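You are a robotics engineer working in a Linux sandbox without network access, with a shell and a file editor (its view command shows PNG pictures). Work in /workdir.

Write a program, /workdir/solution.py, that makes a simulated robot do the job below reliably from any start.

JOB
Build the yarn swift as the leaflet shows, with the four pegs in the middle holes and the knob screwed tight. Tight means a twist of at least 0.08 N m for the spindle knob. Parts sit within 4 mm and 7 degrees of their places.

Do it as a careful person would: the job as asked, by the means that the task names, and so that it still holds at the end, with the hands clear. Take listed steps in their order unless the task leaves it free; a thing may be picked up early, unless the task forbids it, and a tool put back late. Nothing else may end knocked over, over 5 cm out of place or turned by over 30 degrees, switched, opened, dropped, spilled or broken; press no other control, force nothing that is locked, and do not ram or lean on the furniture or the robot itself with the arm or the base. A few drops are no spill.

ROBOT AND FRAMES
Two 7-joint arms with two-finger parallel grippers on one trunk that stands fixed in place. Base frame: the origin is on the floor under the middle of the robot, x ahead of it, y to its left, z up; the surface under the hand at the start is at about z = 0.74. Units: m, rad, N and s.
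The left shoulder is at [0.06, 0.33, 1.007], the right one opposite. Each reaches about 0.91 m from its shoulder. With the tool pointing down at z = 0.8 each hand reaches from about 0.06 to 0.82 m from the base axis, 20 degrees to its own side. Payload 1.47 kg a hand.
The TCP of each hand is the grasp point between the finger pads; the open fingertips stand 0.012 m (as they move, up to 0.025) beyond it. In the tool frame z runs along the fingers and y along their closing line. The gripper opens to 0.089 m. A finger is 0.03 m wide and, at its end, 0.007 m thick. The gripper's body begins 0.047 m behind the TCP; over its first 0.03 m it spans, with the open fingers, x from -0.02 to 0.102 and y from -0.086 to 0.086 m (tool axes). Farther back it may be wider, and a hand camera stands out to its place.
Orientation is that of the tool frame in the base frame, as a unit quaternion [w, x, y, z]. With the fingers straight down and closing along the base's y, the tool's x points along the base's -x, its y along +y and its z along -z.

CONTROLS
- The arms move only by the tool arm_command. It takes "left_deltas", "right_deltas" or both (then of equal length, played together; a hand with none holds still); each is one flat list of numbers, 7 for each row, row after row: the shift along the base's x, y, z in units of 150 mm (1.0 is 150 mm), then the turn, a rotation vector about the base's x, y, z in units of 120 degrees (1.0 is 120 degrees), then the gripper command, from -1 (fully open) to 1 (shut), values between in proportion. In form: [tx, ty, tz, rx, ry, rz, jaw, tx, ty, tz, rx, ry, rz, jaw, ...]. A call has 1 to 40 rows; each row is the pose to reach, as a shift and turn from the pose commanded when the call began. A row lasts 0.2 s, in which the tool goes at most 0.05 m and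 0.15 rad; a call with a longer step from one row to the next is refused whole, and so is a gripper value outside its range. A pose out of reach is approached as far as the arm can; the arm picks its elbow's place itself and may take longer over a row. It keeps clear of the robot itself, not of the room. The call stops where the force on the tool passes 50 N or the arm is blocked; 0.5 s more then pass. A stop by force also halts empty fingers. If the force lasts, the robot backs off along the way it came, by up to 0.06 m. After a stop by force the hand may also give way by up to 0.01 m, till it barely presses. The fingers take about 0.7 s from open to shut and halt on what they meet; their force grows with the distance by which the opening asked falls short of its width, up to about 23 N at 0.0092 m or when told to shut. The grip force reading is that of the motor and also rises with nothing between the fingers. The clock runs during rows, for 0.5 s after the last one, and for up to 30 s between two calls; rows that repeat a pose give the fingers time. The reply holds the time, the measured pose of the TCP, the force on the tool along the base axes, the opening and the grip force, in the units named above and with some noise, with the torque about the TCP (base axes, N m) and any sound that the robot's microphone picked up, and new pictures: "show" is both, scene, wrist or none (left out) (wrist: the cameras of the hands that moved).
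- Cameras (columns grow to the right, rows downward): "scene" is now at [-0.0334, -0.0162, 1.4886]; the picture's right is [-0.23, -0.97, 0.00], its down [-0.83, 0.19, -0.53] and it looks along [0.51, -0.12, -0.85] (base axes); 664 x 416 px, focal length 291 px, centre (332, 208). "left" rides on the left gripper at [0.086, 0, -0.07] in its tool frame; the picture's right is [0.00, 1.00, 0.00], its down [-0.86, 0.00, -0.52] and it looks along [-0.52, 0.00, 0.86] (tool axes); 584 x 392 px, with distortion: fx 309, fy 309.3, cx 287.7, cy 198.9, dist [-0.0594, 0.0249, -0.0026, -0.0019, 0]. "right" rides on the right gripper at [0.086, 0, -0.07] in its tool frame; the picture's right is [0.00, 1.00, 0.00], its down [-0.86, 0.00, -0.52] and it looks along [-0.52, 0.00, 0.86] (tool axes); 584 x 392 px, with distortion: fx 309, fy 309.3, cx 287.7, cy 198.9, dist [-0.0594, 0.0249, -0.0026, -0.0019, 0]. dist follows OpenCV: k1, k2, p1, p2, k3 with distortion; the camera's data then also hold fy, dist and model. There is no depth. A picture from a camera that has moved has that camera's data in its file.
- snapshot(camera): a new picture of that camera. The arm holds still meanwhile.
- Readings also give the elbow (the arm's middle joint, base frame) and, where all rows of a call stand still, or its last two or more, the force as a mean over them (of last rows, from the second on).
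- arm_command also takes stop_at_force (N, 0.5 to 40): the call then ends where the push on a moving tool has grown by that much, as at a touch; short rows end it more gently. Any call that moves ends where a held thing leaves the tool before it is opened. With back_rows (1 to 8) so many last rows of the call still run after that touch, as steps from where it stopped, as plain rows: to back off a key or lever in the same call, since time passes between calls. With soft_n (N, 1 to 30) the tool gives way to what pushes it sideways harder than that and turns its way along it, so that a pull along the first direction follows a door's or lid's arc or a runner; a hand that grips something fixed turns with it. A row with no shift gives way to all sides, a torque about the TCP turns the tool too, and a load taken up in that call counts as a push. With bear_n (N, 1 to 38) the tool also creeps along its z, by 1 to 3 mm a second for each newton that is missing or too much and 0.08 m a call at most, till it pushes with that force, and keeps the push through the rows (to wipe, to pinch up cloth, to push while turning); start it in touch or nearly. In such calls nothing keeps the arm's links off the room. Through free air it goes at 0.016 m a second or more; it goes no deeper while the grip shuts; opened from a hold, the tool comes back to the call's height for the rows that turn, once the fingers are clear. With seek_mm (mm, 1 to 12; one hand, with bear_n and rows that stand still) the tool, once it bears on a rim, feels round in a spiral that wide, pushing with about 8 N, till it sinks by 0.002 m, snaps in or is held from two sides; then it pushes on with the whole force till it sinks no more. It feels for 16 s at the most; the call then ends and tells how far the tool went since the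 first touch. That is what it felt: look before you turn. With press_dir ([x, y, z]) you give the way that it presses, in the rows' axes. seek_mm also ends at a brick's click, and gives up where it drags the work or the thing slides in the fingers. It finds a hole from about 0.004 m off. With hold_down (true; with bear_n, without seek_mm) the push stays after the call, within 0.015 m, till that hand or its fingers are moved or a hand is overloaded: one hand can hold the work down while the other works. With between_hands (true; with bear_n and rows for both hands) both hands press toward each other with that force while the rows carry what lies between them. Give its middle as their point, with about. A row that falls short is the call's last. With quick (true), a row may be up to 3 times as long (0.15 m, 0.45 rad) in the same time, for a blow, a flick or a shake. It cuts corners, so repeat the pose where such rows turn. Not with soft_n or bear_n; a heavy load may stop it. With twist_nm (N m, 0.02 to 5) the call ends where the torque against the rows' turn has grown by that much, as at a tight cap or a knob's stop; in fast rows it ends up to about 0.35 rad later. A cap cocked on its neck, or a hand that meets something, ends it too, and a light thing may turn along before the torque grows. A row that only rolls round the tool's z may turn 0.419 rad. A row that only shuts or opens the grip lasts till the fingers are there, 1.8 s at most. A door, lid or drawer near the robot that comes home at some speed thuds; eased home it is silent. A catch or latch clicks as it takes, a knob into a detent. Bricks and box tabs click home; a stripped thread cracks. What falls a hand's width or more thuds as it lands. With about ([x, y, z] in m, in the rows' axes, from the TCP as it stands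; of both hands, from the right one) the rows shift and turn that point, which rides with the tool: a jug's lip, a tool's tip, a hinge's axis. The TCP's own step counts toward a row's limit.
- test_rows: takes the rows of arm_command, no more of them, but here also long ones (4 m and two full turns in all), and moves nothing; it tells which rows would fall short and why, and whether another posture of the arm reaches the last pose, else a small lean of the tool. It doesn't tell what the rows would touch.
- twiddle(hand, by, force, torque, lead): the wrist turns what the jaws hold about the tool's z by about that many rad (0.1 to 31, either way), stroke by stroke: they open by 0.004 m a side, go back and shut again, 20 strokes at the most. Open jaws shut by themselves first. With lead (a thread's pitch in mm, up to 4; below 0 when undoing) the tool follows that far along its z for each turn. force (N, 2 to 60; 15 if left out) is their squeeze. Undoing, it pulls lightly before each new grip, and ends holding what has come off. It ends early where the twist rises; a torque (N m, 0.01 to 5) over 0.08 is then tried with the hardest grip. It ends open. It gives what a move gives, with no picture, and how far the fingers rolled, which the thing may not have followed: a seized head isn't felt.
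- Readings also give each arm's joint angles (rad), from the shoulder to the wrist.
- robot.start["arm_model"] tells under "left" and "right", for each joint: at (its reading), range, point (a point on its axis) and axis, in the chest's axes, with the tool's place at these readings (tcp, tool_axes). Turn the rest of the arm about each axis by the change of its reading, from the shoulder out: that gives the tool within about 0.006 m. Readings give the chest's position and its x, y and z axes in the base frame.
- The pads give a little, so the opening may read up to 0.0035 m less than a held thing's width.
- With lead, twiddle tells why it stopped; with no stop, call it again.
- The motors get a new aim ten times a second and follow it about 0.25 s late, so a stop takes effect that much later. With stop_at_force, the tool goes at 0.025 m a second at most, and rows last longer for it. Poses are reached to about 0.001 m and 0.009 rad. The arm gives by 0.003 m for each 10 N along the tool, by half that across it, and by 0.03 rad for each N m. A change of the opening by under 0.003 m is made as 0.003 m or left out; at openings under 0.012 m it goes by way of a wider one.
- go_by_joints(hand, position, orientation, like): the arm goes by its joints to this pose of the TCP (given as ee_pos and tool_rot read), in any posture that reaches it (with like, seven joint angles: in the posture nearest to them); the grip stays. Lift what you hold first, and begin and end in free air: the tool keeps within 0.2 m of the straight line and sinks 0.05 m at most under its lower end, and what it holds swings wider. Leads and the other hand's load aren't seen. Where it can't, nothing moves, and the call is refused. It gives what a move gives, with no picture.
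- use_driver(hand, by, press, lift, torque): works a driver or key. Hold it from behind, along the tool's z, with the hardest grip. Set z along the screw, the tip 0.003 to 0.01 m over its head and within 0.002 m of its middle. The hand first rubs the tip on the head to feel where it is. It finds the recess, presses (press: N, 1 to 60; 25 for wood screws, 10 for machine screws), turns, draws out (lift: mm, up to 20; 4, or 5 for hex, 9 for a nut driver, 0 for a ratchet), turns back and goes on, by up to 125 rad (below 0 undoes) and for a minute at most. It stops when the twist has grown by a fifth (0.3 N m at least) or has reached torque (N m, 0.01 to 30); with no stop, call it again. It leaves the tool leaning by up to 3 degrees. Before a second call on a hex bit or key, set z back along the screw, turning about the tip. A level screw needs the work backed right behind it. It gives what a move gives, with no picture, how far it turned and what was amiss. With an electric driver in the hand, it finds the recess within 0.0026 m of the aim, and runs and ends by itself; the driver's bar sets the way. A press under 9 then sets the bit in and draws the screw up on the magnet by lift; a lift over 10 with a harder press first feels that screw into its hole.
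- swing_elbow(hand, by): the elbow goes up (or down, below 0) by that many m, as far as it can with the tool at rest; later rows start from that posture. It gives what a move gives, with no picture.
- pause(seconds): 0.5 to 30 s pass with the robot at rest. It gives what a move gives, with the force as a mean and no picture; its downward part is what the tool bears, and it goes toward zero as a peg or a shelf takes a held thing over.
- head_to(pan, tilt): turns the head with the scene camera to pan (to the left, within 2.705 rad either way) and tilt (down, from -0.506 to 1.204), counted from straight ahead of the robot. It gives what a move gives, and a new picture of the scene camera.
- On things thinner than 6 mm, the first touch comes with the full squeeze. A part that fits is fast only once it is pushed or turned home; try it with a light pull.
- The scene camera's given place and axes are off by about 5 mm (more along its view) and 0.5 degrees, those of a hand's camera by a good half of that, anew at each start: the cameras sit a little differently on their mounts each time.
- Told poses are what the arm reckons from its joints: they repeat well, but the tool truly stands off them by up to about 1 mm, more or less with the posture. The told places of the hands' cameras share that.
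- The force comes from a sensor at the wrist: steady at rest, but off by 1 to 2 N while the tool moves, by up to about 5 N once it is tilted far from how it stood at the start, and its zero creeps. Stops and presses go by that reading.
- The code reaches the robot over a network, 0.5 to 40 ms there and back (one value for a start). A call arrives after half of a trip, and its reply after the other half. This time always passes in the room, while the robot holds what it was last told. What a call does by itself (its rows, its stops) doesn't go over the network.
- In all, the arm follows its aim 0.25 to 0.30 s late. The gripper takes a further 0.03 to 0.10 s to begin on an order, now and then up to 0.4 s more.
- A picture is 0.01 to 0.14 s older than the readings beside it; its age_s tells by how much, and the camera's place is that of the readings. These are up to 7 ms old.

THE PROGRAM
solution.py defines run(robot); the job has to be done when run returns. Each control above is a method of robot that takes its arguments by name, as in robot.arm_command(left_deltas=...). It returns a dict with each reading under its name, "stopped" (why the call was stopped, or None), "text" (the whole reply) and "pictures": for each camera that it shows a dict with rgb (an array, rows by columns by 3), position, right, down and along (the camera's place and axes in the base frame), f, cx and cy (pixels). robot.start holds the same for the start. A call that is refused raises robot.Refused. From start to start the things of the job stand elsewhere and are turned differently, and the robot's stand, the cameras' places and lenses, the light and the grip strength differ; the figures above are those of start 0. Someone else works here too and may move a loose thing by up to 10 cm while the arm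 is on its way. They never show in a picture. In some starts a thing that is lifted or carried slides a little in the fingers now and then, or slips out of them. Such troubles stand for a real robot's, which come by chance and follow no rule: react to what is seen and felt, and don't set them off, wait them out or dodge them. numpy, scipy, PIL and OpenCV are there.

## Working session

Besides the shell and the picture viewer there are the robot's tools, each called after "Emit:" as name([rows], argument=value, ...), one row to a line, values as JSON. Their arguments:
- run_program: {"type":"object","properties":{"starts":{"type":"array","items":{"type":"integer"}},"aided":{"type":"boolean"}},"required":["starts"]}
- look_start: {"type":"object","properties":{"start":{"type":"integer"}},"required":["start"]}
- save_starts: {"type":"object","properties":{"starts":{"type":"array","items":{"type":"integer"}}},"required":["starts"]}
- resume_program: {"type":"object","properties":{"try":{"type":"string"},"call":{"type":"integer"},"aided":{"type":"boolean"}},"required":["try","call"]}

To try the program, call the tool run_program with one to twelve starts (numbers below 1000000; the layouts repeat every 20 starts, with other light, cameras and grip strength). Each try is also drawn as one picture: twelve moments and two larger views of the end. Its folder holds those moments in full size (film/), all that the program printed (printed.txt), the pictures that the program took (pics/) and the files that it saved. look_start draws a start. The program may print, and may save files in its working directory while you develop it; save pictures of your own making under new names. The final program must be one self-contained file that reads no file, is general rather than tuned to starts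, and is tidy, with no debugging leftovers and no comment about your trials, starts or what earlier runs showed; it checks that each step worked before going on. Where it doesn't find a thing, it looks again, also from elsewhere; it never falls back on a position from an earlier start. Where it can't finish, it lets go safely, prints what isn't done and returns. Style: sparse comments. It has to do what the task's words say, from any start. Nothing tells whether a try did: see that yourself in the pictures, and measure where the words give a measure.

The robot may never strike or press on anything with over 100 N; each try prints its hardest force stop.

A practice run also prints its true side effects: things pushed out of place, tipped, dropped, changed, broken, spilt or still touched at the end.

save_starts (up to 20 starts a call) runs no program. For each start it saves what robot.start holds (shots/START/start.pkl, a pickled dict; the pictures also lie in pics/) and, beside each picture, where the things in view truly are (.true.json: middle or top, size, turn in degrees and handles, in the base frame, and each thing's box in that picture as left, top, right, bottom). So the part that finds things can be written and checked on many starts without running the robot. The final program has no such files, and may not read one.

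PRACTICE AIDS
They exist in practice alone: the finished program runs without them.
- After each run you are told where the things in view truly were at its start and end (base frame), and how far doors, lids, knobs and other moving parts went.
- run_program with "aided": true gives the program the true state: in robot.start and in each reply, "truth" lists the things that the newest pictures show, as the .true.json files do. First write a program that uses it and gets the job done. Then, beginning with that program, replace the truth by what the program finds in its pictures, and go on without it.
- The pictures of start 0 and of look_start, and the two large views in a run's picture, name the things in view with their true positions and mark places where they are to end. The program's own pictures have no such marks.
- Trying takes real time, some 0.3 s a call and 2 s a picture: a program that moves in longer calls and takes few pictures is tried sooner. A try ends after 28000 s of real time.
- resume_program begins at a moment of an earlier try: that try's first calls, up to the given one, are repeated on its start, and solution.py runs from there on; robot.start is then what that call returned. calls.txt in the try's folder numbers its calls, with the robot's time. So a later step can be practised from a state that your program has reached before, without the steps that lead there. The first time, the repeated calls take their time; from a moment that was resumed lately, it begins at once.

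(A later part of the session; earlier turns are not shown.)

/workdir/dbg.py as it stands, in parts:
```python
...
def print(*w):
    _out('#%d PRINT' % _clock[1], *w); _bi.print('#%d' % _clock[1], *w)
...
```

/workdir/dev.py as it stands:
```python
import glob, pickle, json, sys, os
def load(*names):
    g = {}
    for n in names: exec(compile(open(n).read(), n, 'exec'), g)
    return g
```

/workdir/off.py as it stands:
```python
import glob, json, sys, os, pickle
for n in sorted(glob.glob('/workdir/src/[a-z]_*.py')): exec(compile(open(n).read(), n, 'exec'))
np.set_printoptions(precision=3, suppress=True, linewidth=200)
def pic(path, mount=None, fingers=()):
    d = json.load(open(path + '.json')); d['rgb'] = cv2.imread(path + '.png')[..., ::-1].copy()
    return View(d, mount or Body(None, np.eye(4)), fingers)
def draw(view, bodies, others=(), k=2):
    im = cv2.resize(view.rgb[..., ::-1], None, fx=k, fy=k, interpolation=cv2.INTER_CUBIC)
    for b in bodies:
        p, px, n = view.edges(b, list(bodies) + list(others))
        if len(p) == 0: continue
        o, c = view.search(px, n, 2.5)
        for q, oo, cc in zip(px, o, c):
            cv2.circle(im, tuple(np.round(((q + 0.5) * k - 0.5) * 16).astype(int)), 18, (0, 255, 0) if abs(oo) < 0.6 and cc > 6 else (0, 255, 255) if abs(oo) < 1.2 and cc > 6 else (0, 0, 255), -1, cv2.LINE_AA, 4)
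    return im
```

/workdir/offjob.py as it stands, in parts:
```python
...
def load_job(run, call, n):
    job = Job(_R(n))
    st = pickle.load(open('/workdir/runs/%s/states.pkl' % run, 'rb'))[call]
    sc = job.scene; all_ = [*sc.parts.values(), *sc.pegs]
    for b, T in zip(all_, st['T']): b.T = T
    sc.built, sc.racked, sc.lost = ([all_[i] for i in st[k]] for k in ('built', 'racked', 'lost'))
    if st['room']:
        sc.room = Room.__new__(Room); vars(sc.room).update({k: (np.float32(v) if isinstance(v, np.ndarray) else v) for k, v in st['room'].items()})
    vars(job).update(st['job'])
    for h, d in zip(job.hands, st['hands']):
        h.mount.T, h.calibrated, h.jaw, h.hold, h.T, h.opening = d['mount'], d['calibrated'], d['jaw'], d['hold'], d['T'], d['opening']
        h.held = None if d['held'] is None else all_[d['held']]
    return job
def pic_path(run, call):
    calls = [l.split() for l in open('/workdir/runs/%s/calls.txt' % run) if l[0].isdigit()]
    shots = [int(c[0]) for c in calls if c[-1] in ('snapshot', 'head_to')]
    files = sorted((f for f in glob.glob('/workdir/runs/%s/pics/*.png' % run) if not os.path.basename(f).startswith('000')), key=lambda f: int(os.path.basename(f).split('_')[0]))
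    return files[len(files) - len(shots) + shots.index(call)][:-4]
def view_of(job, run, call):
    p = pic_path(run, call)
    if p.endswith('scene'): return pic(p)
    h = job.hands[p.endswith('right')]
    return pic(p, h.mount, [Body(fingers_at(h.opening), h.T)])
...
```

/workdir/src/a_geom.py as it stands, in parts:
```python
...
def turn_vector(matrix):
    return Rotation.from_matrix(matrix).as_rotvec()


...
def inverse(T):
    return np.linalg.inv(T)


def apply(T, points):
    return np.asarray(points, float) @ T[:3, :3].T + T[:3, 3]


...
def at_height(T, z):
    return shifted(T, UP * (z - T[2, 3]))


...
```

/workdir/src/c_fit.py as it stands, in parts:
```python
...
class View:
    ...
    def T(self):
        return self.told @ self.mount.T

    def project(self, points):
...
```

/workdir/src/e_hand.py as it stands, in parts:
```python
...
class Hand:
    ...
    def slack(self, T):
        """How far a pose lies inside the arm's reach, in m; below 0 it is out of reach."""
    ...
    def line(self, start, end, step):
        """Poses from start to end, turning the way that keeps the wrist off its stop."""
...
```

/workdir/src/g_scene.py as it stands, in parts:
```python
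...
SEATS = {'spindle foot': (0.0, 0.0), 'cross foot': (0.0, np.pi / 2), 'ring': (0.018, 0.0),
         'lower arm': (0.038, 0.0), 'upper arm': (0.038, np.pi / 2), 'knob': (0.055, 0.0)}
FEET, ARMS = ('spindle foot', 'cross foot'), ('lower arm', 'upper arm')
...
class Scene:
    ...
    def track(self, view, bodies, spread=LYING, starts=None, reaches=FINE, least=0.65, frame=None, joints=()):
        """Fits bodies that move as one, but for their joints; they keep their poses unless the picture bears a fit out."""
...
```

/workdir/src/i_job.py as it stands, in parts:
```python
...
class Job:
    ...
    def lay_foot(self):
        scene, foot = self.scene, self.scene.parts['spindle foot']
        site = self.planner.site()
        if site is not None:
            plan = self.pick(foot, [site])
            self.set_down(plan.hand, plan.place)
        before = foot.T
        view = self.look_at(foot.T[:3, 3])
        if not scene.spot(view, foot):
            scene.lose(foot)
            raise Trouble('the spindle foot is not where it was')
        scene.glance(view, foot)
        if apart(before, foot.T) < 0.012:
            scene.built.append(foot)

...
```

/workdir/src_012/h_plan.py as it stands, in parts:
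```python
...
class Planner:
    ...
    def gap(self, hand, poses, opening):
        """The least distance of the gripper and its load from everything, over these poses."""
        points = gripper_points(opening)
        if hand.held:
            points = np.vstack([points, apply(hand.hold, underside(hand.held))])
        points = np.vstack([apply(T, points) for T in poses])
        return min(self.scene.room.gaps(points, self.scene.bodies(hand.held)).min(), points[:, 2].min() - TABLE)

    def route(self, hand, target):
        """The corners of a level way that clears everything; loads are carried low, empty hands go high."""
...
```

View /workdir/v/a.png

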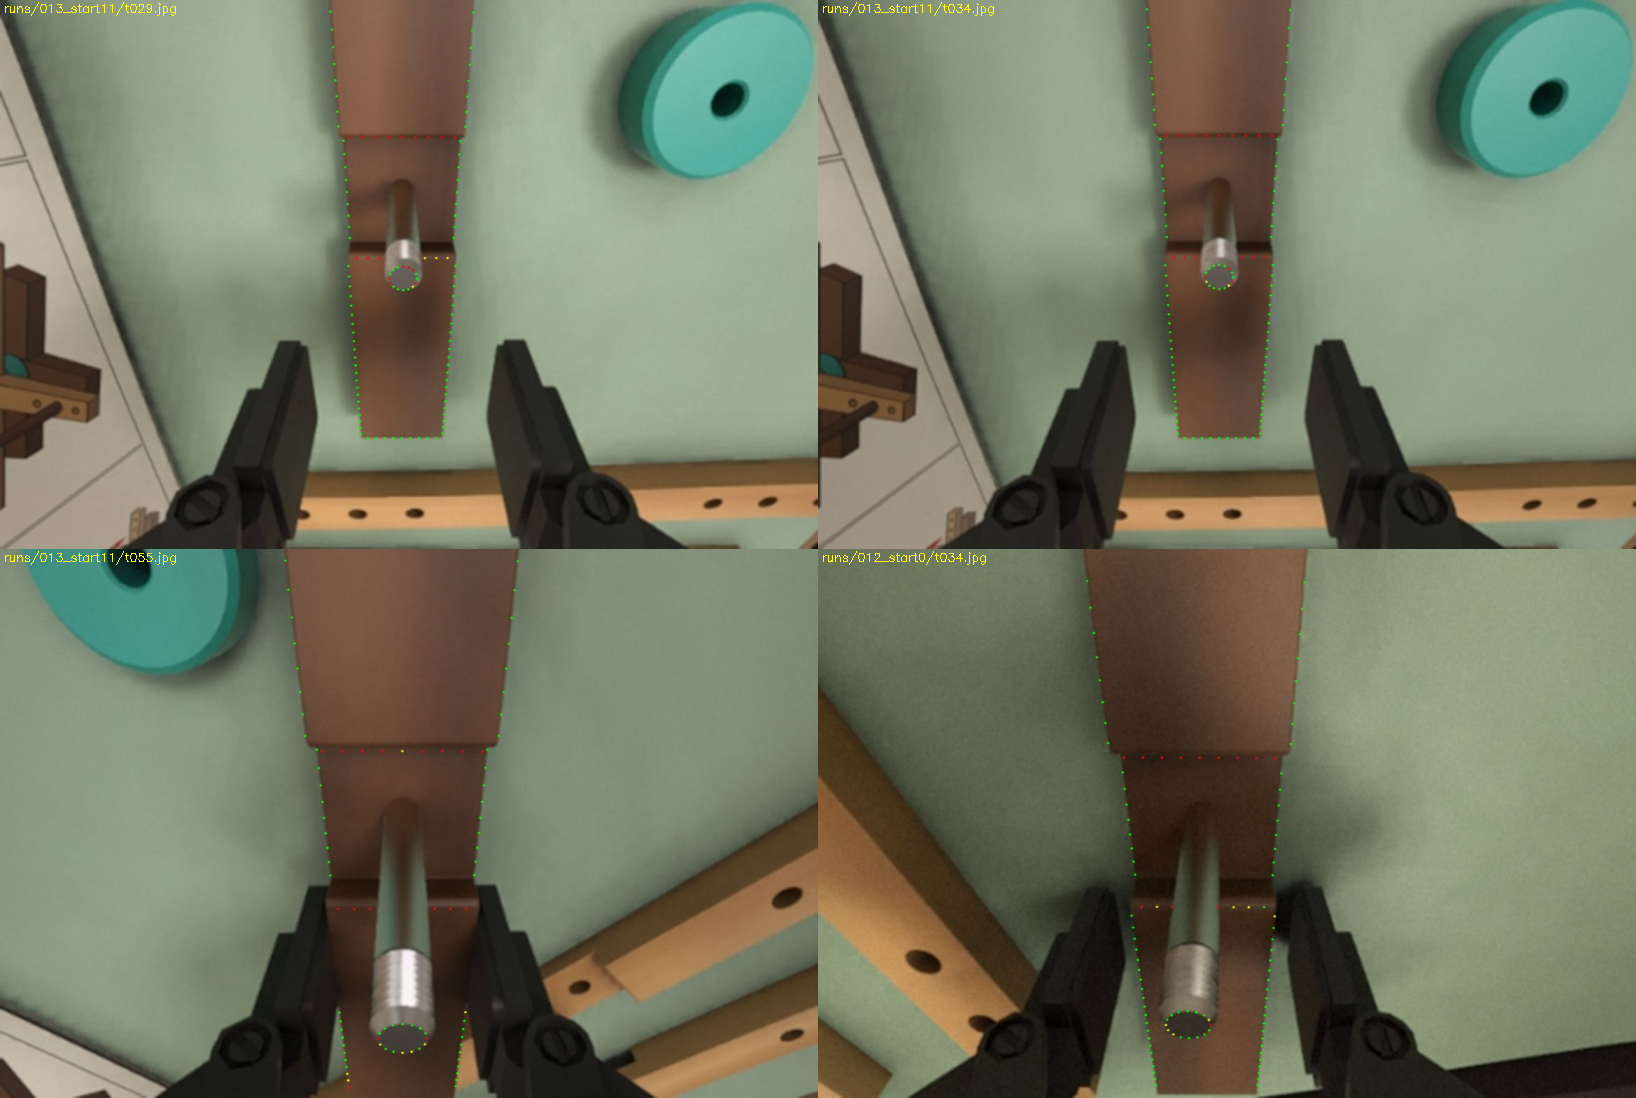

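```bash
cd /workdir; cat > /tmp/a.py <<'EOF'
import sys; sys.path.insert(0,'/workdir')
from offjob import *
import off; off.log = lambda *w: None
rows = []
for run, n, name in (('013_start11', 11, 'spindle foot'), ('013_start4', 4, 'spindle foot'), ('012_start0', 0, 'spindle foot'), ('013_start13', 13, 'lower arm'), ('013_start4', 4, 'lower arm')):
    sts = pickle.load(open('runs/%s/states.pkl' % run, 'rb'))
    calls = [int(l.split()[0]) for l in open('runs/%s/calls.txt' % run) if l.strip().endswith('snapshot')]
    cnt = 0
    for call in calls:
        if call < 19: continue
        job = load_job(run, call, n); b = job.scene.parts[name]
        if b in job.scene.built or b in job.scene.lost: continue
        v = view_of(job, run, call)
        eye = apply(inverse(b.T), v.T[:3, 3])
        if np.linalg.norm(eye) > 0.16: continue
        if not job.scene.track(v, [b], least=0.4): continue
        eye = apply(inverse(b.T), v.T[:3, 3]); s = np.sign(eye[0])
        h = b.shape.boxes[0][1][2]
        x, y = np.meshgrid(np.arange(-0.03, 0.03, 0.00005), np.arange(-0.022, -0.008, 0.0002))
        px = np.float32(v.project(apply(b.T, np.dstack([s * x, y, np.full(x.shape, h)]))))
        im = cv2.remap(v.rgb[..., ::-1].copy(), px, None, cv2.INTER_CUBIC)
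        im = np.uint8((im / 255.) ** 0.7 * 255)
        for t in range(-24, 25, 1):
            if abs(t) >= 14: cv2.line(im, (600 + t * 20, 60 if t % 2 else 52), (600 + t * 20, 70), (255, 255, 0) if t % 10 == 0 else (255, 255, 255), 1)
        cv2.putText(im, '%s %s eye %.0f %.0f' % (run, name, abs(eye[0]) * 1000, eye[2] * 1000), (420, 15), 0, 0.45, (0, 255, 255))
        rows.append(im); cnt += 1
        if cnt == 3: break
cv2.imwrite('v/a.png', np.vstack(rows))
EOF
python3 /tmp/a.py
```

```text
(no output)
```

View /workdir/v/a.png

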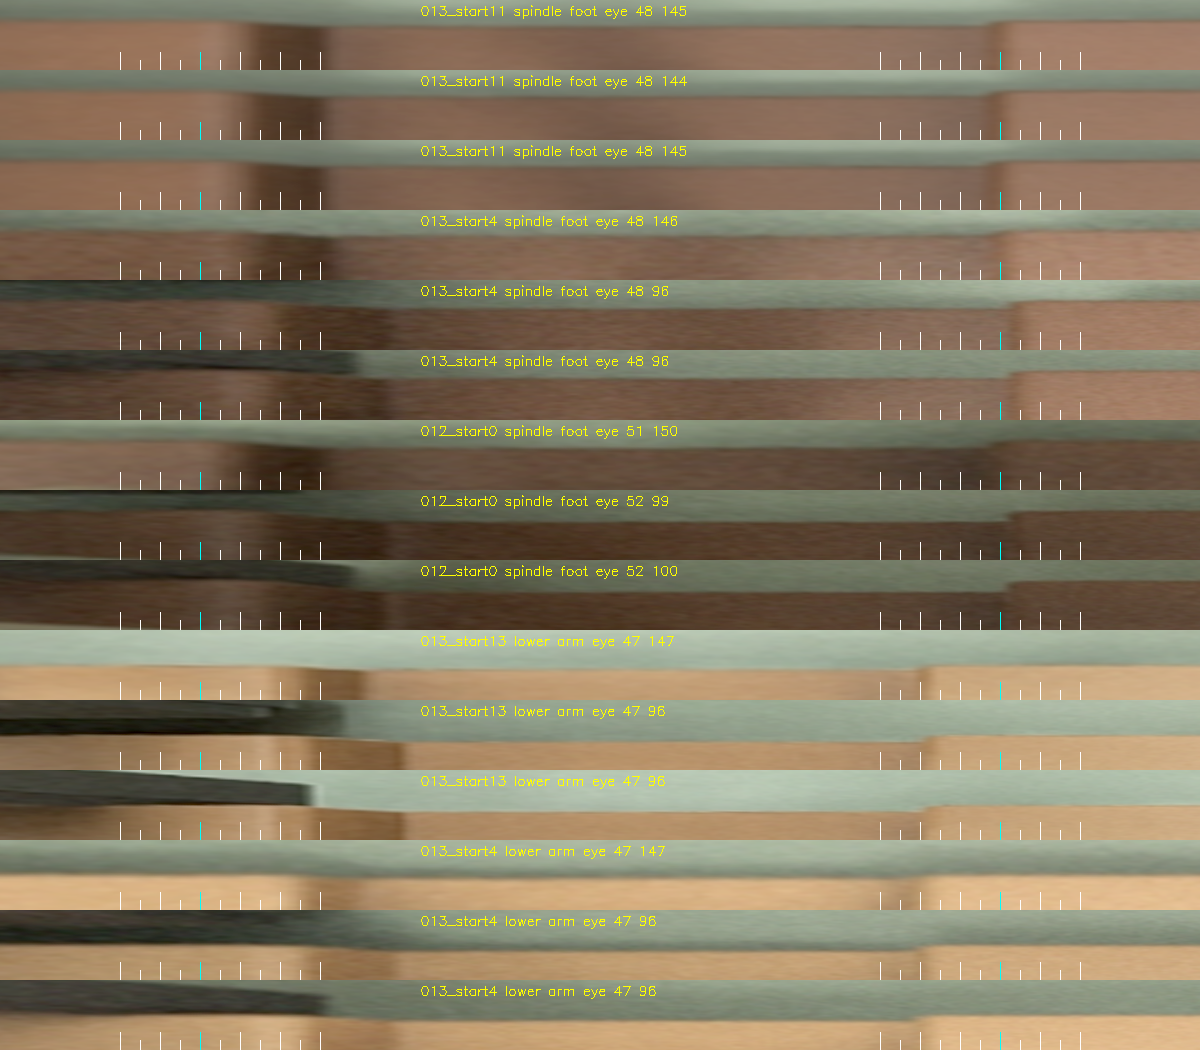

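```bash
cd /workdir; cat > /tmp/a.py <<'EOF'
import sys; sys.path.insert(0,'/workdir')
from offjob import *
import off
job = load_job('013_start17', 24, 17); h = job.hands[1]; P = job.planner
print([b.name for b in job.scene.lost], P.route(h, h.rest))
b = job.scene.parts['spindle foot']
for z in np.arange(0.925, 1.1, 0.03):
    poses = h.line(at_height(h.T, z), at_height(h.rest, z), 0.012)
    print(z, P.gap(h, poses, h.opening), min(h.slack(T) for T in poses), h.slack(h.T), h.slack(h.rest))
EOF
python3 /tmp/a.py; grep -n "upper arm\|lower arm" runs/013_start17/log.txt | head; tail -12 runs/013_start17/calls.txt
```

```text
['cross foot', 'lower arm', 'upper arm'] None
0.925 0.12178772651162528 0.01860437904712542 0.008136511876600028 0.11292023257448378
0.9550000000000001 0.14941167075354175 0.010082413101304644 0.008136511876600028 0.11292023257448378
0.9850000000000001 0.17780732362049698 0.0002818146179199843 0.008136511876600028 0.11292023257448378
1.0150000000000001 0.20665682000836308 -0.010740349207982391 0.008136511876600028 0.11292023257448378
1.0450000000000002 0.2357936346171363 -0.022923876214473893 0.008136511876600028 0.11292023257448378
1.0750000000000002 0.2651230562267198 -0.03620672875575737 0.008136511876600028 0.11292023257448378
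3:   [1] track upper arm 0.98 [602.3 164.3 738.1] 2.0
4:   [2] track upper arm 0.97 [602.6 163.1 737.8] 2.1
5:   [3] track upper arm 0.98 [604.4 163.4 738.1] 2.0
7:   [4] track lower arm 0.97 [599.3  96.3 739.9] 0.3
8:   [5] track lower arm 0.93 [599.1  96.4 739.9] 0.3
10:   [7] track lower arm 0.98 [599.2  96.4 740. ] 0.2
17:   [10] track lower arm 0.91 [596.8 100.9 733.8] 0.7
18:   [11] track lower arm 0.25 [597.2  97.8 739.4] 0.6
19:   [12] track lower arm 0.31 [457.7 146.6 740.3] 7.2
20:#18 PRINT check the right camera: the lower arm is not where it was
13 41.3 s arm_command
14 41.3 s snapshot
15 44.6 s arm_command
16 44.6 s snapshot
17 48.6 s arm_command
18 48.6 s snapshot
19 51.3 s arm_command
20 53.3 s arm_command
21 53.3 s snapshot
22 56.6 s arm_command
23 56.7 s snapshot
24 59.3 s arm_command
```

```bash
cd /workdir; cat > /tmp/a.py <<'EOF'
import sys; sys.path.insert(0,'/workdir')
from offjob import *
run, n = '013_start8', 8
calls = [int(l.split()[0]) for l in open('runs/%s/calls.txt' % run) if l.strip().endswith('snapshot')]
for call in calls:
    if 285 < call < 330 or 30 < call < 70:
        job = load_job(run, call, n); p = pic_path(run, call); v = pic(p); h = job.hands[p.endswith('right')]
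        M = inverse(h.T) @ v.told
        print(call, h.held.name if h.held else '', M[:3, 3] * 1000, np.degrees(turn_vector(M[:3, :3])))
EOF
python3 /tmp/a.py; grep -n "snapshot" base.py dev.py e*.py | head; cat t4.py | head -50
```

```text
32  [ 87.347  -0.024 -70.3  ] [-24.196 -24.261  87.547]
35  [ 87.052  -0.138 -70.   ] [-24.202 -24.232  87.55 ]
38 spindle foot [ 86.925  -0.079 -70.158] [-24.146 -24.264  87.544]
40 spindle foot [ 86.592   0.776 -69.902] [-24.657 -24.235  87.721]
46  [ 86.524   1.017 -70.008] [-24.493 -24.129  87.665]
50  [ 86.696   0.49  -70.176] [-24.431 -24.156  87.602]
52  [ 86.822   0.562 -70.377] [-24.467 -24.17   87.674]
55  [ 86.788   0.693 -70.475] [-24.408 -24.07   87.583]
58 cross foot [ 86.742   0.894 -70.249] [-24.406 -24.075  87.606]
60 cross foot [ 87.213   0.294 -70.688] [-24.18  -24.146  87.667]
62 cross foot [ 87.252   0.021 -70.489] [-24.269 -24.211  87.633]
66 cross foot [ 87.308   0.13  -70.053] [-24.266 -24.209  87.53 ]
287  [ 85.648   1.024 -70.097] [-24.632 -24.504  87.557]
290  [ 87.139   0.403 -70.076] [-24.366 -24.134  87.604]
292  [ 87.339   0.779 -69.975] [-24.378 -24.247  87.632]
295  [ 87.131   0.424 -70.077] [-24.357 -24.251  87.641]
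298 peg [ 87.163   0.677 -70.175] [-24.363 -24.21   87.579]
300 peg [ 86.481   0.933 -69.973] [-24.598 -24.239  87.642]
302 peg [ 86.328   1.207 -70.005] [-24.552 -24.274  87.639]
308  [ 86.3     0.857 -69.719] [-24.62  -24.177  87.598]
311  [ 86.991   0.375 -70.28 ] [-24.406 -24.098  87.581]
313  [ 87.152   0.391 -70.152] [-24.293 -24.116  87.618]
316  [ 87.084   0.377 -70.311] [-24.347 -24.169  87.677]
319 peg [ 86.878   0.748 -70.31 ] [-24.328 -24.171  87.682]
321 peg [ 86.617   0.917 -70.35 ] [-24.499 -24.071  87.673]
323 peg [ 86.609   0.844 -69.894] [-24.454 -24.274  87.581]
327 peg [ 86.435   0.819 -70.062] [-24.518 -24.098  87.633]
from t3 import *
def turned(p,hole=None):
    s=Shape(); s.turned(p)
    if hole: s.hole(0,*hole)
    return s
def joint(views,tools,maker,params,rel,fixed=(),sp=np.array([.002]*3+[.01,.01,0])):
    Ts=[t@rel for t in tools]; T0=[t.copy() for t in Ts]
    for it in range(5):
        sh=maker(**params)
        for i,v in enumerate(views):
            b=Body(sh,T0[i].copy() if it==0 else Ts[i]); fit([v],[([b],sp*(1 if it==0 else 0.15))],reaches=(8,5,3,2,2) if it==0 else (3,2,2)); Ts[i]=b.T
        for k in params:
            if k in fixed: continue
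            xs=params[k]+np.linspace(-1,1,21)*0.001/(it+1)
            params[k]=float(xs[np.argmin([cost(views,maker(**{**params,k:x}),Ts) for x in xs])])
    print({k:round(v*1000,2) for k,v in params.items()},np.sqrt(cost(views,maker(**params),Ts)))
    for T,t in zip(Ts,T0): print('   ',((T[:3,3]-t[:3,3])*1000).round(2),np.degrees(turn_vector(T[:3,:3]@t[:3,:3].T)).round(2))
    return [Body(maker(**params),T) for T in Ts]
def side(i):
    v=V(i); v.fingers.append(Body(fingers_at(log[i-(i-9)%8+3][4]),log[i][5])); return v
ims=[]
for base,z,mk,p,fx in ((9,0.74,lambda r,c,b,bz:turned([(r-c,0),(r,c),(r,.02-c),(r-c,.02)],(bz,b)),dict(r=.023,c=.0015,b=.0047,bz=.0195),()),
   (17,0.74,lambda r,r0,z0,r1,z1:turned([(r0,0),(r,z0),(r,z1),(r1,.022)]),dict(r=.015,r0=.01,z0=.005,r1=.011,z1=.018),()),
   (25,0.747,lambda t,t0,r,r1,z1,r2,zs:turned([(t0,0),(t,.0015),(t,zs-1e-5),(r,zs),(r1,z1),(r2,.09)]),dict(t=.0045,t0=.0035,r=.008,r1=.0068,z1=.085,r2=.0045,zs=.015),())):
    Tg=log[base+2][3]; P=flat(Tg[0,3],Tg[1,3],z); rel=inverse(Tg)@P
    vs=[V(base),V(base+1),V(base+2),V(base+3),side(base+6),side(base+7)]
    tools=[Tg,Tg,Tg,log[base+3][3],log[base+6][5],log[base+7][5]]
    if base==25: vs=vs[3:]+[side(base+4),side(base+5)]; tools=tools[3:]+[log[base+4][5],log[base+5][5]]
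    bs=joint(vs,tools,mk,p,rel,fx)
    for v,b in list(zip(vs,bs))[(1 if base<25 else 0):][:4]:
        c=v.project(apply(b.T,[0,0,.01 if base<25 else .04])); im=draw(v,[b],k=3); x,y=(c*3).astype(int); im=cv2.copyMakeBorder(im,300,300,300,300,0); ims.append(im[y+80:y+520,x+80:x+520])
cv2.imwrite('v/a.png',np.vstack([np.hstack(ims[i:i+4]) for i in (0,4,8)]))
```

```bash
cd /workdir; wc -l src/*; cat mk.sh; cat src/a_geom.py src/b_shapes.py
```

```text
   73 src/a_geom.py
  139 src/b_shapes.py
  150 src/c_fit.py
  104 src/d_find.py
  161 src/e_hand.py
   69 src/f_room.py
  189 src/g_scene.py
  174 src/h_plan.py
  471 src/i_job.py
 1530 total
cd /workdir; cat src/[a-z]_*.py > solution.py; [ "$1" = final ] || cat dbg.py $1 >> solution.py; python3 -m py_compile solution.py
"""Builds the yarn swift: crossed feet, spacer ring, crossed arms, knob, and a peg in each middle hole."""
from collections import Counter, namedtuple

import cv2
import numpy as np
from scipy.spatial.transform import Rotation

TABLE = 0.74
UP = np.array([0.0, 0.0, 1.0])
DOWN = np.diag([-1.0, 1.0, -1.0])


# ---------------------------------------------------------------- geometry

def turn(vector):
    return cv2.Rodrigues(np.asarray(vector, float))[0]


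def turn_vector(matrix):
    return Rotation.from_matrix(matrix).as_rotvec()


def pose(place, rotation=None):
    T = np.eye(4)
    T[:3, 3] = place
    if rotation is not None:
        T[:3, :3] = rotation
    return T


def flat(x, y, z, yaw=0.0):
    return pose([x, y, z], turn(UP * yaw))


def downward(x, y, z, yaw):
    return pose([x, y, z], turn(UP * yaw) @ DOWN)


def inverse(T):
    return np.linalg.inv(T)


def apply(T, points):
    return np.asarray(points, float) @ T[:3, :3].T + T[:3, 3]


def shifted(T, shift):
    return pose(T[:3, 3] + shift, T[:3, :3])


def at_height(T, z):
    return shifted(T, UP * (z - T[2, 3]))


def yaw_of(T):
    return np.arctan2(-T[0, 1], T[1, 1])


def lean_of(T):
    return np.arccos(np.clip(abs(T[2, 2]), 0, 1))


def wrap(angle, period=2 * np.pi):
    return (angle + period / 2) % period - period / 2


def unit(v):
    return v / np.maximum(np.linalg.norm(v, axis=-1, keepdims=True), 1e-12)


def apart(A, B):
    return np.linalg.norm(A[:2, 3] - B[:2, 3])


# ---------------------------------------------------------------- shapes

CREASE, OUTLINE, HOLE = 0, 1, 2


class Shape:
    """Edges to look for in pictures, and solids that hide them. The origin is the middle of the underside."""

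    def __init__(self):
        self.rows, self.boxes, self.drums, self.flanks = [], [], [], []

    def edge(self, point, along, face_a, face_b, depth_a=1.0, depth_b=1.0, kind=0):
        self.rows.append(np.r_[point, along, face_a, face_b, depth_a, depth_b, kind])

    def line(self, a, b, *faces):
        a, b = np.array(a, float), np.array(b, float)
        count = max(2, int(np.linalg.norm(b - a) / 0.004))
        for t in (np.arange(count) + 0.75) / (count + 0.5):
            self.edge(a + (b - a) * t, unit(b - a), *faces)

    def circle(self, x, z, radius, face_a, face_b, kind):
        count = int(np.clip(radius * 3200, 16, 56))
        for angle in np.arange(count) * 2 * np.pi / count:
            out = np.array([np.cos(angle), np.sin(angle), 0])
            self.edge([x, 0, z] + out * radius, np.cross(UP, out),
                      out * face_a[0] + UP * face_a[1], out * face_b[0] + UP * face_b[1], kind=kind)

    def hole(self, x, z, radius, facing=1):
        self.circle(x, z, radius, (0, facing), (0, facing), HOLE)
        return self

    def turned(self, profile):
        """A round body from its (radius, z) profile, bottom to top."""
        profile = np.array(profile, float)
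        steps = unit(np.diff(profile, axis=0))
        normals = [(0, -1)] + [(s[1], -s[0]) for s in steps] + [(0, 1)]
        for i, (radius, z) in enumerate(profile):
            self.circle(0, z, radius, normals[i], normals[i + 1], OUTLINE)
        for (r0, z0), (r1, z1) in zip(profile, profile[1:]):
            self.drums.append((z0, z1, min(r0, r1)))
            if z1 - z0 > 0.005:
                self.flanks.append((r0, z0, r1, z1))
        return self

    def block(self, x0, x1, width, z0, z1):
        self.boxes.append((np.array([x0, -width / 2, z0]), np.array([x1, width / 2, z1])))

    def edges(self, eye):
        """Points, tangents and kinds of the edges that face a camera at eye."""
        rows = np.array(self.rows)
        sight = eye - rows[:, :3]
        square = (sight ** 2).sum(1)
        seen = [(sight * rows[:, 6 + 3 * i:9 + 3 * i]).sum(1) * rows[:, 12 + i] / square for i in (0, 1)]
        thin = [(s > -0.001) & (s < 0.011) for s in seen]
        outline = (seen[0] > 0) != (seen[1] > 0)
        keep = (np.maximum(*seen) > 0) & (outline | (rows[:, 14] != OUTLINE))
        keep &= (rows[:, 14] != CREASE) | ~(thin[0] | thin[1])
        points, tangents = [rows[keep, :3]], [rows[keep, 3:6]]
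        kinds = [np.where(outline, OUTLINE, rows[:, 14])[keep]]
        reach, bearing = np.hypot(*eye[:2]), np.arctan2(eye[1], eye[0])
        for r0, z0, r1, z1 in self.flanks:
            cosine = (r0 + (r1 - r0) * (eye[2] - z0) / (z1 - z0)) / max(reach, 1e-6)
            if abs(cosine) < 0.95:
                count = max(3, int((z1 - z0) / 0.002))
                t = ((np.arange(count) + 0.5) / count)[:, None]
                for angle in (bearing - np.arccos(cosine), bearing + np.arccos(cosine)):
                    out = np.array([np.cos(angle), np.sin(angle), 0])
                    a, b = out * r0 + UP * z0, out * r1 + UP * z1
                    points.append(a + (b - a) * t)
                    tangents.append(np.tile(unit(b - a), (count, 1)))
                    kinds.append(np.full(count, OUTLINE))
        return np.vstack(points), np.vstack(tangents), np.concatenate(kinds)

    def hulls(self):
        """The corners of each convex solid."""
        ring = np.array([[np.cos(a), np.sin(a), 0] for a in np.arange(12) * np.pi / 6])
        hulls = [np.array(np.meshgrid(*zip(low, high))).reshape(3, -1).T for low, high in self.boxes]
        return hulls + [np.vstack([ring * r + UP * z0, ring * r + UP * z1]) for z0, z1, r in self.drums]

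    def hides(self, points, eye, grow):
        """Which points lie behind the solids, grown by a margin."""
        ray = eye - points
        ray = np.where(np.abs(ray) < 1e-9, 1e-9, ray)
        hidden = np.zeros(len(points), bool)
        for low, high in self.boxes:
            a, b = (low - grow - points) / ray, (high + grow - points) / ray
            hidden |= np.maximum(np.minimum(a, b).max(1), 0) < np.minimum(np.maximum(a, b).min(1), 1)
        for z0, z1, radius in self.drums:
            a, b = (z0 - grow - points[:, 2]) / ray[:, 2], (z1 + grow - points[:, 2]) / ray[:, 2]
            first, last = np.maximum(np.minimum(a, b), 0), np.minimum(np.maximum(a, b), 1)
            t = np.clip(-(points[:, :2] * ray[:, :2]).sum(1) / (ray[:, :2] ** 2).sum(1), first, last)
            near = np.linalg.norm(points[:, :2] + ray[:, :2] * t[:, None], axis=1)
            hidden |= (first < last) & (near < radius + grow)
        return hidden


def plank(length, width, height, notch=0.0, notch_up=True, holes=(), bore=0.0):
    """A bar with a half-lap notch in its middle."""
    shape = Shape()
    X, Y, Z = np.eye(3)
    l, w, n, half = length / 2, width / 2, notch / 2, height / 2
    cut, whole, way = (height, 0.0, Z) if notch_up else (0.0, height, -Z)
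    for s in (-1, 1):
        shape.block(*sorted((s * n, s * l)), width, 0, height)
        shape.line([-l, s * w, whole], [l, s * w, whole], -way, s * Y, width, height)
        for z, face in ((cut, way), (whole, -way)):
            shape.line([s * l, -w, z], [s * l, w, z], face, s * X, length, height)
        for t in (-1, 1):
            shape.line([s * n, t * w, cut], [s * l, t * w, cut], way, t * Y, width, height)
            shape.line([s * l, t * w, 0], [s * l, t * w, height], s * X, t * Y, width, length)
        if notch:
            shape.line([s * n, -w, cut], [s * n, w, cut], way, -s * X, length, half)
            shape.line([-n, s * w, half], [n, s * w, half], way, s * Y, width, half)
    shape.block(-n - 0.001, n + 0.001, width, *sorted((whole, half)))
    for x, radius in holes:
        shape.hole(x, height, radius)
    if bore:
        shape.hole(0, half if notch_up else height, bore)
    return shape


FOOT, ARM = (0.22, 0.036, 0.018), (0.32, 0.030, 0.016)
RING_HEIGHT, KNOB_HEIGHT, PEG_LENGTH, TENON, SPINDLE = 0.020, 0.022, 0.090, 0.015, 0.064
HOLDER, HOLDER_PITCH, MIDDLE_HOLE = (0.096, 0.096, 0.022), 0.056, 0.11
ARM_HOLES = [(s * x, 0.00475) for x in (0.08, MIDDLE_HOLE, 0.14) for s in (-1, 1)]
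SHAPES = {
    'spindle foot': plank(*FOOT, notch=0.0392).hole(0, SPINDLE, 0.003),
    'cross foot': plank(*FOOT, notch=0.0392, notch_up=False, bore=0.00455),
    'ring': Shape().turned([(0.0213, 0), (0.023, 0.0018), (0.023, 0.0182), (0.0213, RING_HEIGHT)]).hole(0, 0.0195, 0.0047),
    'lower arm': plank(*ARM, notch=0.0326, holes=ARM_HOLES, bore=0.0045),
    'upper arm': plank(*ARM, notch=0.0326, notch_up=False, holes=ARM_HOLES, bore=0.0045),
    'knob': Shape().turned([(0.009, 0), (0.015, 0.005), (0.015, 0.018), (0.011, KNOB_HEIGHT)]),
    'holder': plank(*HOLDER),
    'peg': Shape().turned([(0.0034, 0), (0.0043, 0.0015), (0.0043, TENON - 1e-5), (0.0079, TENON),
                           (0.0068, 0.085), (0.0045, PEG_LENGTH)]),
}
SHAPES['spindle foot'].drums.append((0.009, SPINDLE, 0.004))
```

```bash
cd /workdir; cat src/c_fit.py src/d_find.py
```

```text
# ---------------------------------------------------------------- cameras and edge fitting

class Body:
    def __init__(self, shape, T, name=''):
        self.shape, self.T, self.name = shape, T, name


def part(name, T):
    return Body(SHAPES[name], T, name)


def carry(bodies, motion):
    for body in bodies:
        body.T = motion @ body.T


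class View:
    """A picture with its camera. mount is the camera's shared correction; fingers hide part of the picture."""

    def __init__(self, picture, mount, fingers=()):
        self.rgb = np.asarray(picture['rgb'])
        u, _, v = np.linalg.svd(np.array([picture['right'], picture['down'], picture['along']], float).T)
        self.told, self.mount, self.fingers = pose(picture['position'], u @ v), mount, list(fingers)
        self.focal = np.array([picture['f'], picture.get('fy', picture['f'])], float)
        self.centre = np.array([picture['cx'], picture['cy']], float)
        self.dist = np.array(picture.get('dist', np.zeros(5)), float)
        self.size = np.array(self.rgb.shape[1::-1])
        self.smooth = cv2.GaussianBlur(self.rgb.astype(np.float32), (0, 0), 0.7)
        self.tones = self.smooth @ np.float32([[0.33, 1.4, -0.5], [0.33, -1.4, -0.5], [0.33, 0, 1.0]])

    @property
    def T(self):
        return self.told @ self.mount.T

    def project(self, points):
        local = apply(inverse(self.T), points)
        depth = np.maximum(local[..., 2], 1e-3)
        x, y = local[..., 0] / depth, local[..., 1] / depth
        k1, k2, p1, p2, k3 = self.dist
        r = np.minimum(x * x + y * y, 2.0)
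        radial = 1 + r * (k1 + r * (k2 + r * k3))
        bent = np.stack([x * radial + 2 * p1 * x * y + p2 * (r + 2 * np.minimum(x * x, 2)),
                         y * radial + 2 * p2 * x * y + p1 * (r + 2 * np.minimum(y * y, 2))], -1)
        return np.clip(bent * self.focal + self.centre, -2e4, 2e4)

    def inside(self, pixels, margin=0):
        return ((pixels >= margin) & (pixels <= self.size - 1 - margin)).all(-1)

    def silhouettes(self, bodies, grow=0):
        mask = np.zeros(self.rgb.shape[:2], np.uint8)
        for body in bodies:
            for hull in body.shape.hulls():
                cv2.fillConvexPoly(mask, cv2.convexHull(np.int32(self.project(apply(body.T, hull)).round())), 1)
        return cv2.dilate(mask, np.ones((2 * grow + 1, 2 * grow + 1), np.uint8)) > 0

    def edges(self, body, others):
        """The body's visible edge points, with their pixels and picture normals."""
        eye = self.T[:3, 3]
        points, tangents, kinds = body.shape.edges(apply(inverse(body.T), eye))
        points, tangents = apply(body.T, points), tangents @ body.T[:3, :3].T
        pixels = self.project(points)
        along = self.project(points + tangents * 1e-4) - pixels
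        keep = self.inside(pixels, 5)
        for other in {body, *others, *self.fingers}:
            back, test = inverse(other.T), keep & (kinds != HOLE) if other is body else keep
            grow = -0.0003 if other is body else 0.0005
            keep[test] = ~other.shape.hides(apply(back, points[test]), apply(back, eye), grow)
        along = unit(along[keep])
        return points[keep], pixels[keep], np.stack([-along[:, 1], along[:, 0]], 1)

    def search(self, pixels, normals, reach):
        """Offset along each normal to the picture's edge, and that edge's contrast."""
        steps = np.arange(-reach - 1.5, reach + 1.6, 0.5)
        along = normals[:, ::-1] * [1, -1]
        profile = 0
        for side in (-1.0, 0.0, 1.0):
            grid = np.float32((pixels + along * side)[:, None] + normals[:, None] * steps[:, None])
            profile = profile + cv2.remap(self.tones, grid, None, cv2.INTER_CUBIC, borderMode=cv2.BORDER_REPLICATE) / 3
        slope = np.linalg.norm(profile[:, 4:] - profile[:, :-4], axis=2)
        left, middle, right, steps = slope[:, :-2], slope[:, 1:-1], slope[:, 2:], steps[3:-3]
        merit = np.where((middle >= left) & (middle > right), middle, 0) / (1 + (steps / reach) ** 2)
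        i, best = np.arange(len(pixels)), merit.argmax(1)
        left, middle, right = left[i, best], middle[i, best], right[i, best]
        offset = steps[best] + 0.25 * np.clip((right - left) / np.maximum(2 * middle - left - right, 1e-6), -1, 1)
        return offset, np.where(merit[i, best] > 0, middle, 0)

    def measure(self, body, others, reach):
        """Per edge point: its place, how its pixel moves with it, offset to the picture's edge, weight."""
        points, pixels, normals = self.edges(body, others)
        if len(points) == 0:
            return np.zeros((0, 3)), np.zeros((0, 3)), np.zeros(0), np.zeros(0)
        offset, contrast = self.search(pixels, normals, reach)
        slope = np.stack([((self.project(points + e * 1e-5) - pixels) * normals).sum(1) / 1e-5 for e in np.eye(3)], 1)
        return points, slope, offset, np.clip((contrast - 5) / 25, 0, 1)


class Group:
    """Bodies that move as one; spread tells how far they may shift along and turn about the frame's axes."""

    def __init__(self, bodies, spread, frame=None):
        self.bodies, self.spread = list(bodies), np.array(spread, float)
        self.anchor = inverse(bodies[0].T) @ (pose(bodies[0].T[:3, 3]) if frame is None else frame)

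    @property
    def frame(self):
        return self.bodies[0].T @ self.anchor


def leverage(frame, points, slope):
    return np.hstack([slope @ frame[:3, :3], np.cross(points - frame[:3, 3], slope) @ frame[:3, :3]])


def fit(views, groups, others=(), reaches=(6, 4, 2.5, 2, 2), mount_spread=None):
    """Moves the groups, and with mount_spread the camera's mount, till the edges lie on those of the pictures."""
    bodies = list(dict.fromkeys(body for group in groups for body in group.bodies))
    spread = np.concatenate([group.spread for group in groups] + [np.zeros(6) if mount_spread is None else mount_spread])
    moved = np.zeros(len(spread))
    for reach in reaches:
        rows, offsets, weights = [], [], []
        for view in views:
            for body in bodies:
                points, slope, offset, weight = view.measure(body, [*bodies, *others], reach)
                columns = [leverage(group.frame, points, slope) * (body in group.bodies) for group in groups]
                rows.append(np.hstack(columns + [-leverage(view.T, points, slope)]) * spread)
                offsets.append(offset)
                weights.append(weight)
        J, offset, weight = np.vstack(rows), np.concatenate(offsets), np.concatenate(weights)
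        step = np.zeros(len(spread))
        for scale in np.geomspace(reach, max(0.5, reach / 5), 6):
            w = weight / (1 + ((offset - J @ step) / scale) ** 2) ** 2
            step = np.linalg.solve(J.T @ (J * w[:, None]) + np.eye(len(spread)), J.T @ (w * offset) - moved)
        moved += step
        changes = [pose(d[:3], turn(d[3:])) for d in (step * spread).reshape(-1, 6)]
        for group, change in zip(groups, changes):
            carry(group.bodies, group.frame @ change @ inverse(group.frame))
        if mount_spread is not None:
            views[0].mount.T = views[0].mount.T @ changes[-1]


def agreement(view, bodies, others=()):
    """The share of edge points that lie on edges of the picture, in the level direction that is borne out worst."""
    measured = [view.measure(body, [*bodies, *others], 2.5) for body in bodies]
    slope, offset, weight = (np.concatenate([m[i] for m in measured]) for i in (1, 2, 3))
    found = (np.abs(offset) < np.maximum(1.2, 0.0007 * np.linalg.norm(slope, axis=1))) & (weight > 0.04)
    level = unit(slope[:, :2])
    headings = yaw_of(bodies[0].T) + np.array([0, np.pi / 2])
    shares = (level @ np.array([np.cos(headings), np.sin(headings)])) ** 2
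    return float((found @ shares / (shares.sum(0) + 1.5)).min())


# ---------------------------------------------------------------- finding things by colour and outline

CELL = 0.0025
GRID_X, GRID_Y = np.meshgrid(np.arange(0.05, 1.05, CELL), np.arange(-0.85, 0.75, CELL), indexing='ij')
CORNER = np.array([GRID_X[0, 0], GRID_Y[0, 0]])
# colour, length, width (0 for a disc) and the height at which the outline is sought
LOOKS = {
    'spindle foot': ('dark', 0.22, 0.036, 0.010), 'cross foot': ('dark', 0.22, 0.036, 0.010),
    'lower arm': ('light', 0.32, 0.030, 0.009), 'upper arm': ('light', 0.32, 0.030, 0.009),
    'ring': ('teal', 0.046, 0, 0.010), 'knob': ('pink', 0.030, 0, 0.011),
    'holder': ('holder', 0.096, 0.096, 0.014), 'peg': ('dark', 0.086, 0.014, 0.008),
}


def cell_of(points):
    index = np.int32(((np.asarray(points)[..., :2] - CORNER) / CELL).round())
    return np.clip(index[..., 0], 0, GRID_X.shape[0] - 1), np.clip(index[..., 1], 0, GRID_X.shape[1] - 1)


def ramp(value, zero, one):
    return np.clip((value - zero) / (one - zero), 0, 1)


def colours(view):
    """How much each pixel looks like each material, judged against the table's green."""
    if not hasattr(view, 'colours'):
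        log = np.log(view.smooth + 8)
        red, blue, light = log[..., 0] - log[..., 1], log[..., 2] - log[..., 1], log.mean(2)
        green = (red < -0.02) & (red > -0.3) & (blue < -0.04) & (blue > -0.4) & (light > 3.9)
        if green.mean() > 0.01:
            red, blue = red - np.median(red[green]), blue - np.median(blue[green])
        glare = ramp(view.smooth[..., 1], 235, 252)
        table = ramp(np.hypot(red, blue), 0.13, 0.07) * (light > 3.3)
        small = [cv2.resize(np.float32(a), None, fx=0.125, fy=0.125, interpolation=cv2.INTER_AREA) for a in (table * light, table)]
        total, count = (cv2.GaussianBlur(a, (0, 0), 5) + 1e-3 * a.mean() + 1e-9 for a in small)
        light = light - cv2.resize(total / count, tuple(view.size))
        wood = ramp(red, 0.14, 0.26) * ramp(blue, 0.14, 0.06)
        pale = ramp(light - 1.2 * (blue + 0.17), -0.5, -0.15)
        view.colours = {'table': table, 'glare': glare, 'light': wood * pale, 'dark': wood * (1 - pale),
                        'holder': wood * (0.6 + 0.4 * pale) * ramp(blue, -0.03, -0.10),
                        'teal': ramp(red, -0.15, -0.32), 'pink': ramp(red, 0.2, 0.35) * ramp(blue, 0.10, 0.2)}
    return view.colours


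def from_above(view, images, z, window=np.s_[:, :]):
    """Picture-sized images, laid onto the level plane at z."""
    x, y = GRID_X[window], GRID_Y[window]
    pixels = np.float32(view.project(np.dstack([x, y, np.full(x.shape, z)])))
    return [cv2.remap(np.float32(image), pixels, None, cv2.INTER_LINEAR) for image in images]


def stencil(length, width, yaw):
    """Weights for the inside of an outline and for a band round it."""
    half = int((np.hypot(length, width) / 2 + 0.03) / CELL)
    x, y = np.mgrid[-half:half + 1, -half:half + 1] * CELL
    along = np.abs(x * np.cos(yaw) + y * np.sin(yaw)) - length / 2
    out = np.maximum(along, np.abs(y * np.cos(yaw) - x * np.sin(yaw)) - width / 2) if width else np.hypot(x, y) - length / 2
    weight = 1 + 2.0 * (along > -0.02) * (length > 2 * width > 0)
    inner, band = ramp(out, 0.002, -0.004) * weight, ramp(out, 0.002, 0.008) * (out < 0.018) * weight
    return np.float32(inner / inner.sum()), np.float32(band / band.sum())


def candidates(view, name, known=(), near=None, radius=0.18, z=TABLE, count=3):
    """Likely (score, pose) of a part lying at height z, best first; known bodies are left out of the picture."""
    colour, length, width, height = LOOKS[name]
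    window = np.s_[:, :]
    if near is not None:
        span = radius + length / 2 + 0.03
        (i0, i1), (j0, j1) = cell_of([near[:2] - span, near[:2] + span])
        window = np.s_[i0:i1 + 1, j0:j1 + 1]
    seen = ~view.silhouettes([*known, *view.fingers], 1)
    own, table = colours(view)[colour], colours(view)['table']
    inner, outer = from_above(view, [seen * (1.5 * own - 0.5), seen * (0.3 + 0.7 * table - 1.3 * own)], z + height, window)
    yaws = np.arange(0, np.pi / 2 if length == width else np.pi, 0.05 if length > 0.1 else 0.08) if width else [0.0]
    best, best_yaw = np.full(inner.shape, -9.0), np.zeros(inner.shape)
    for yaw in yaws:
        fill, band = (cv2.filter2D(image, -1, kernel, borderType=cv2.BORDER_CONSTANT)
                      for image, kernel in zip((inner, outer), stencil(length, width, yaw)))
        score = np.minimum(fill, (fill + band) / 2)
        best_yaw[score > best] = yaw
        best = np.maximum(best, score)
    x, y, found = GRID_X[window], GRID_Y[window], []
    if near is not None:
        best[np.hypot(x - near[0], y - near[1]) > radius] = -9
    for _ in range(count):
        at = np.unravel_index(best.argmax(), best.shape)
        if best[at] < 0.3:
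            break
        T = flat(x[at], y[at], z, best_yaw[at])
        found.append((float(best[at]), T))
        local = apply(inverse(T), np.dstack([x, y, 0 * x]))
        best[(np.abs(local[..., 0]) < length * 0.7) & (np.abs(local[..., 1]) < (width or length) * 0.8)] = -9
    return found


def notch_shows(view, body):
    """How sharply the brightness changes along a bar's top, round the ends of its notch."""
    height = body.shape.boxes[0][1][2]
    x, y = np.meshgrid(np.arange(-0.036, 0.0361, 0.001), np.linspace(-0.010, 0.010, 9))
    pixels = np.float32(view.project(apply(body.T, np.dstack([x, y, np.full(x.shape, height)]))))
    light = np.log(cv2.remap(view.tones[..., 0].copy(), pixels, None, cv2.INTER_LINEAR) + 8).mean(0)
    return float(np.abs(light[4:] - light[:-4])[np.abs(x[0, 2:-2]) > 0.012].mean())
```

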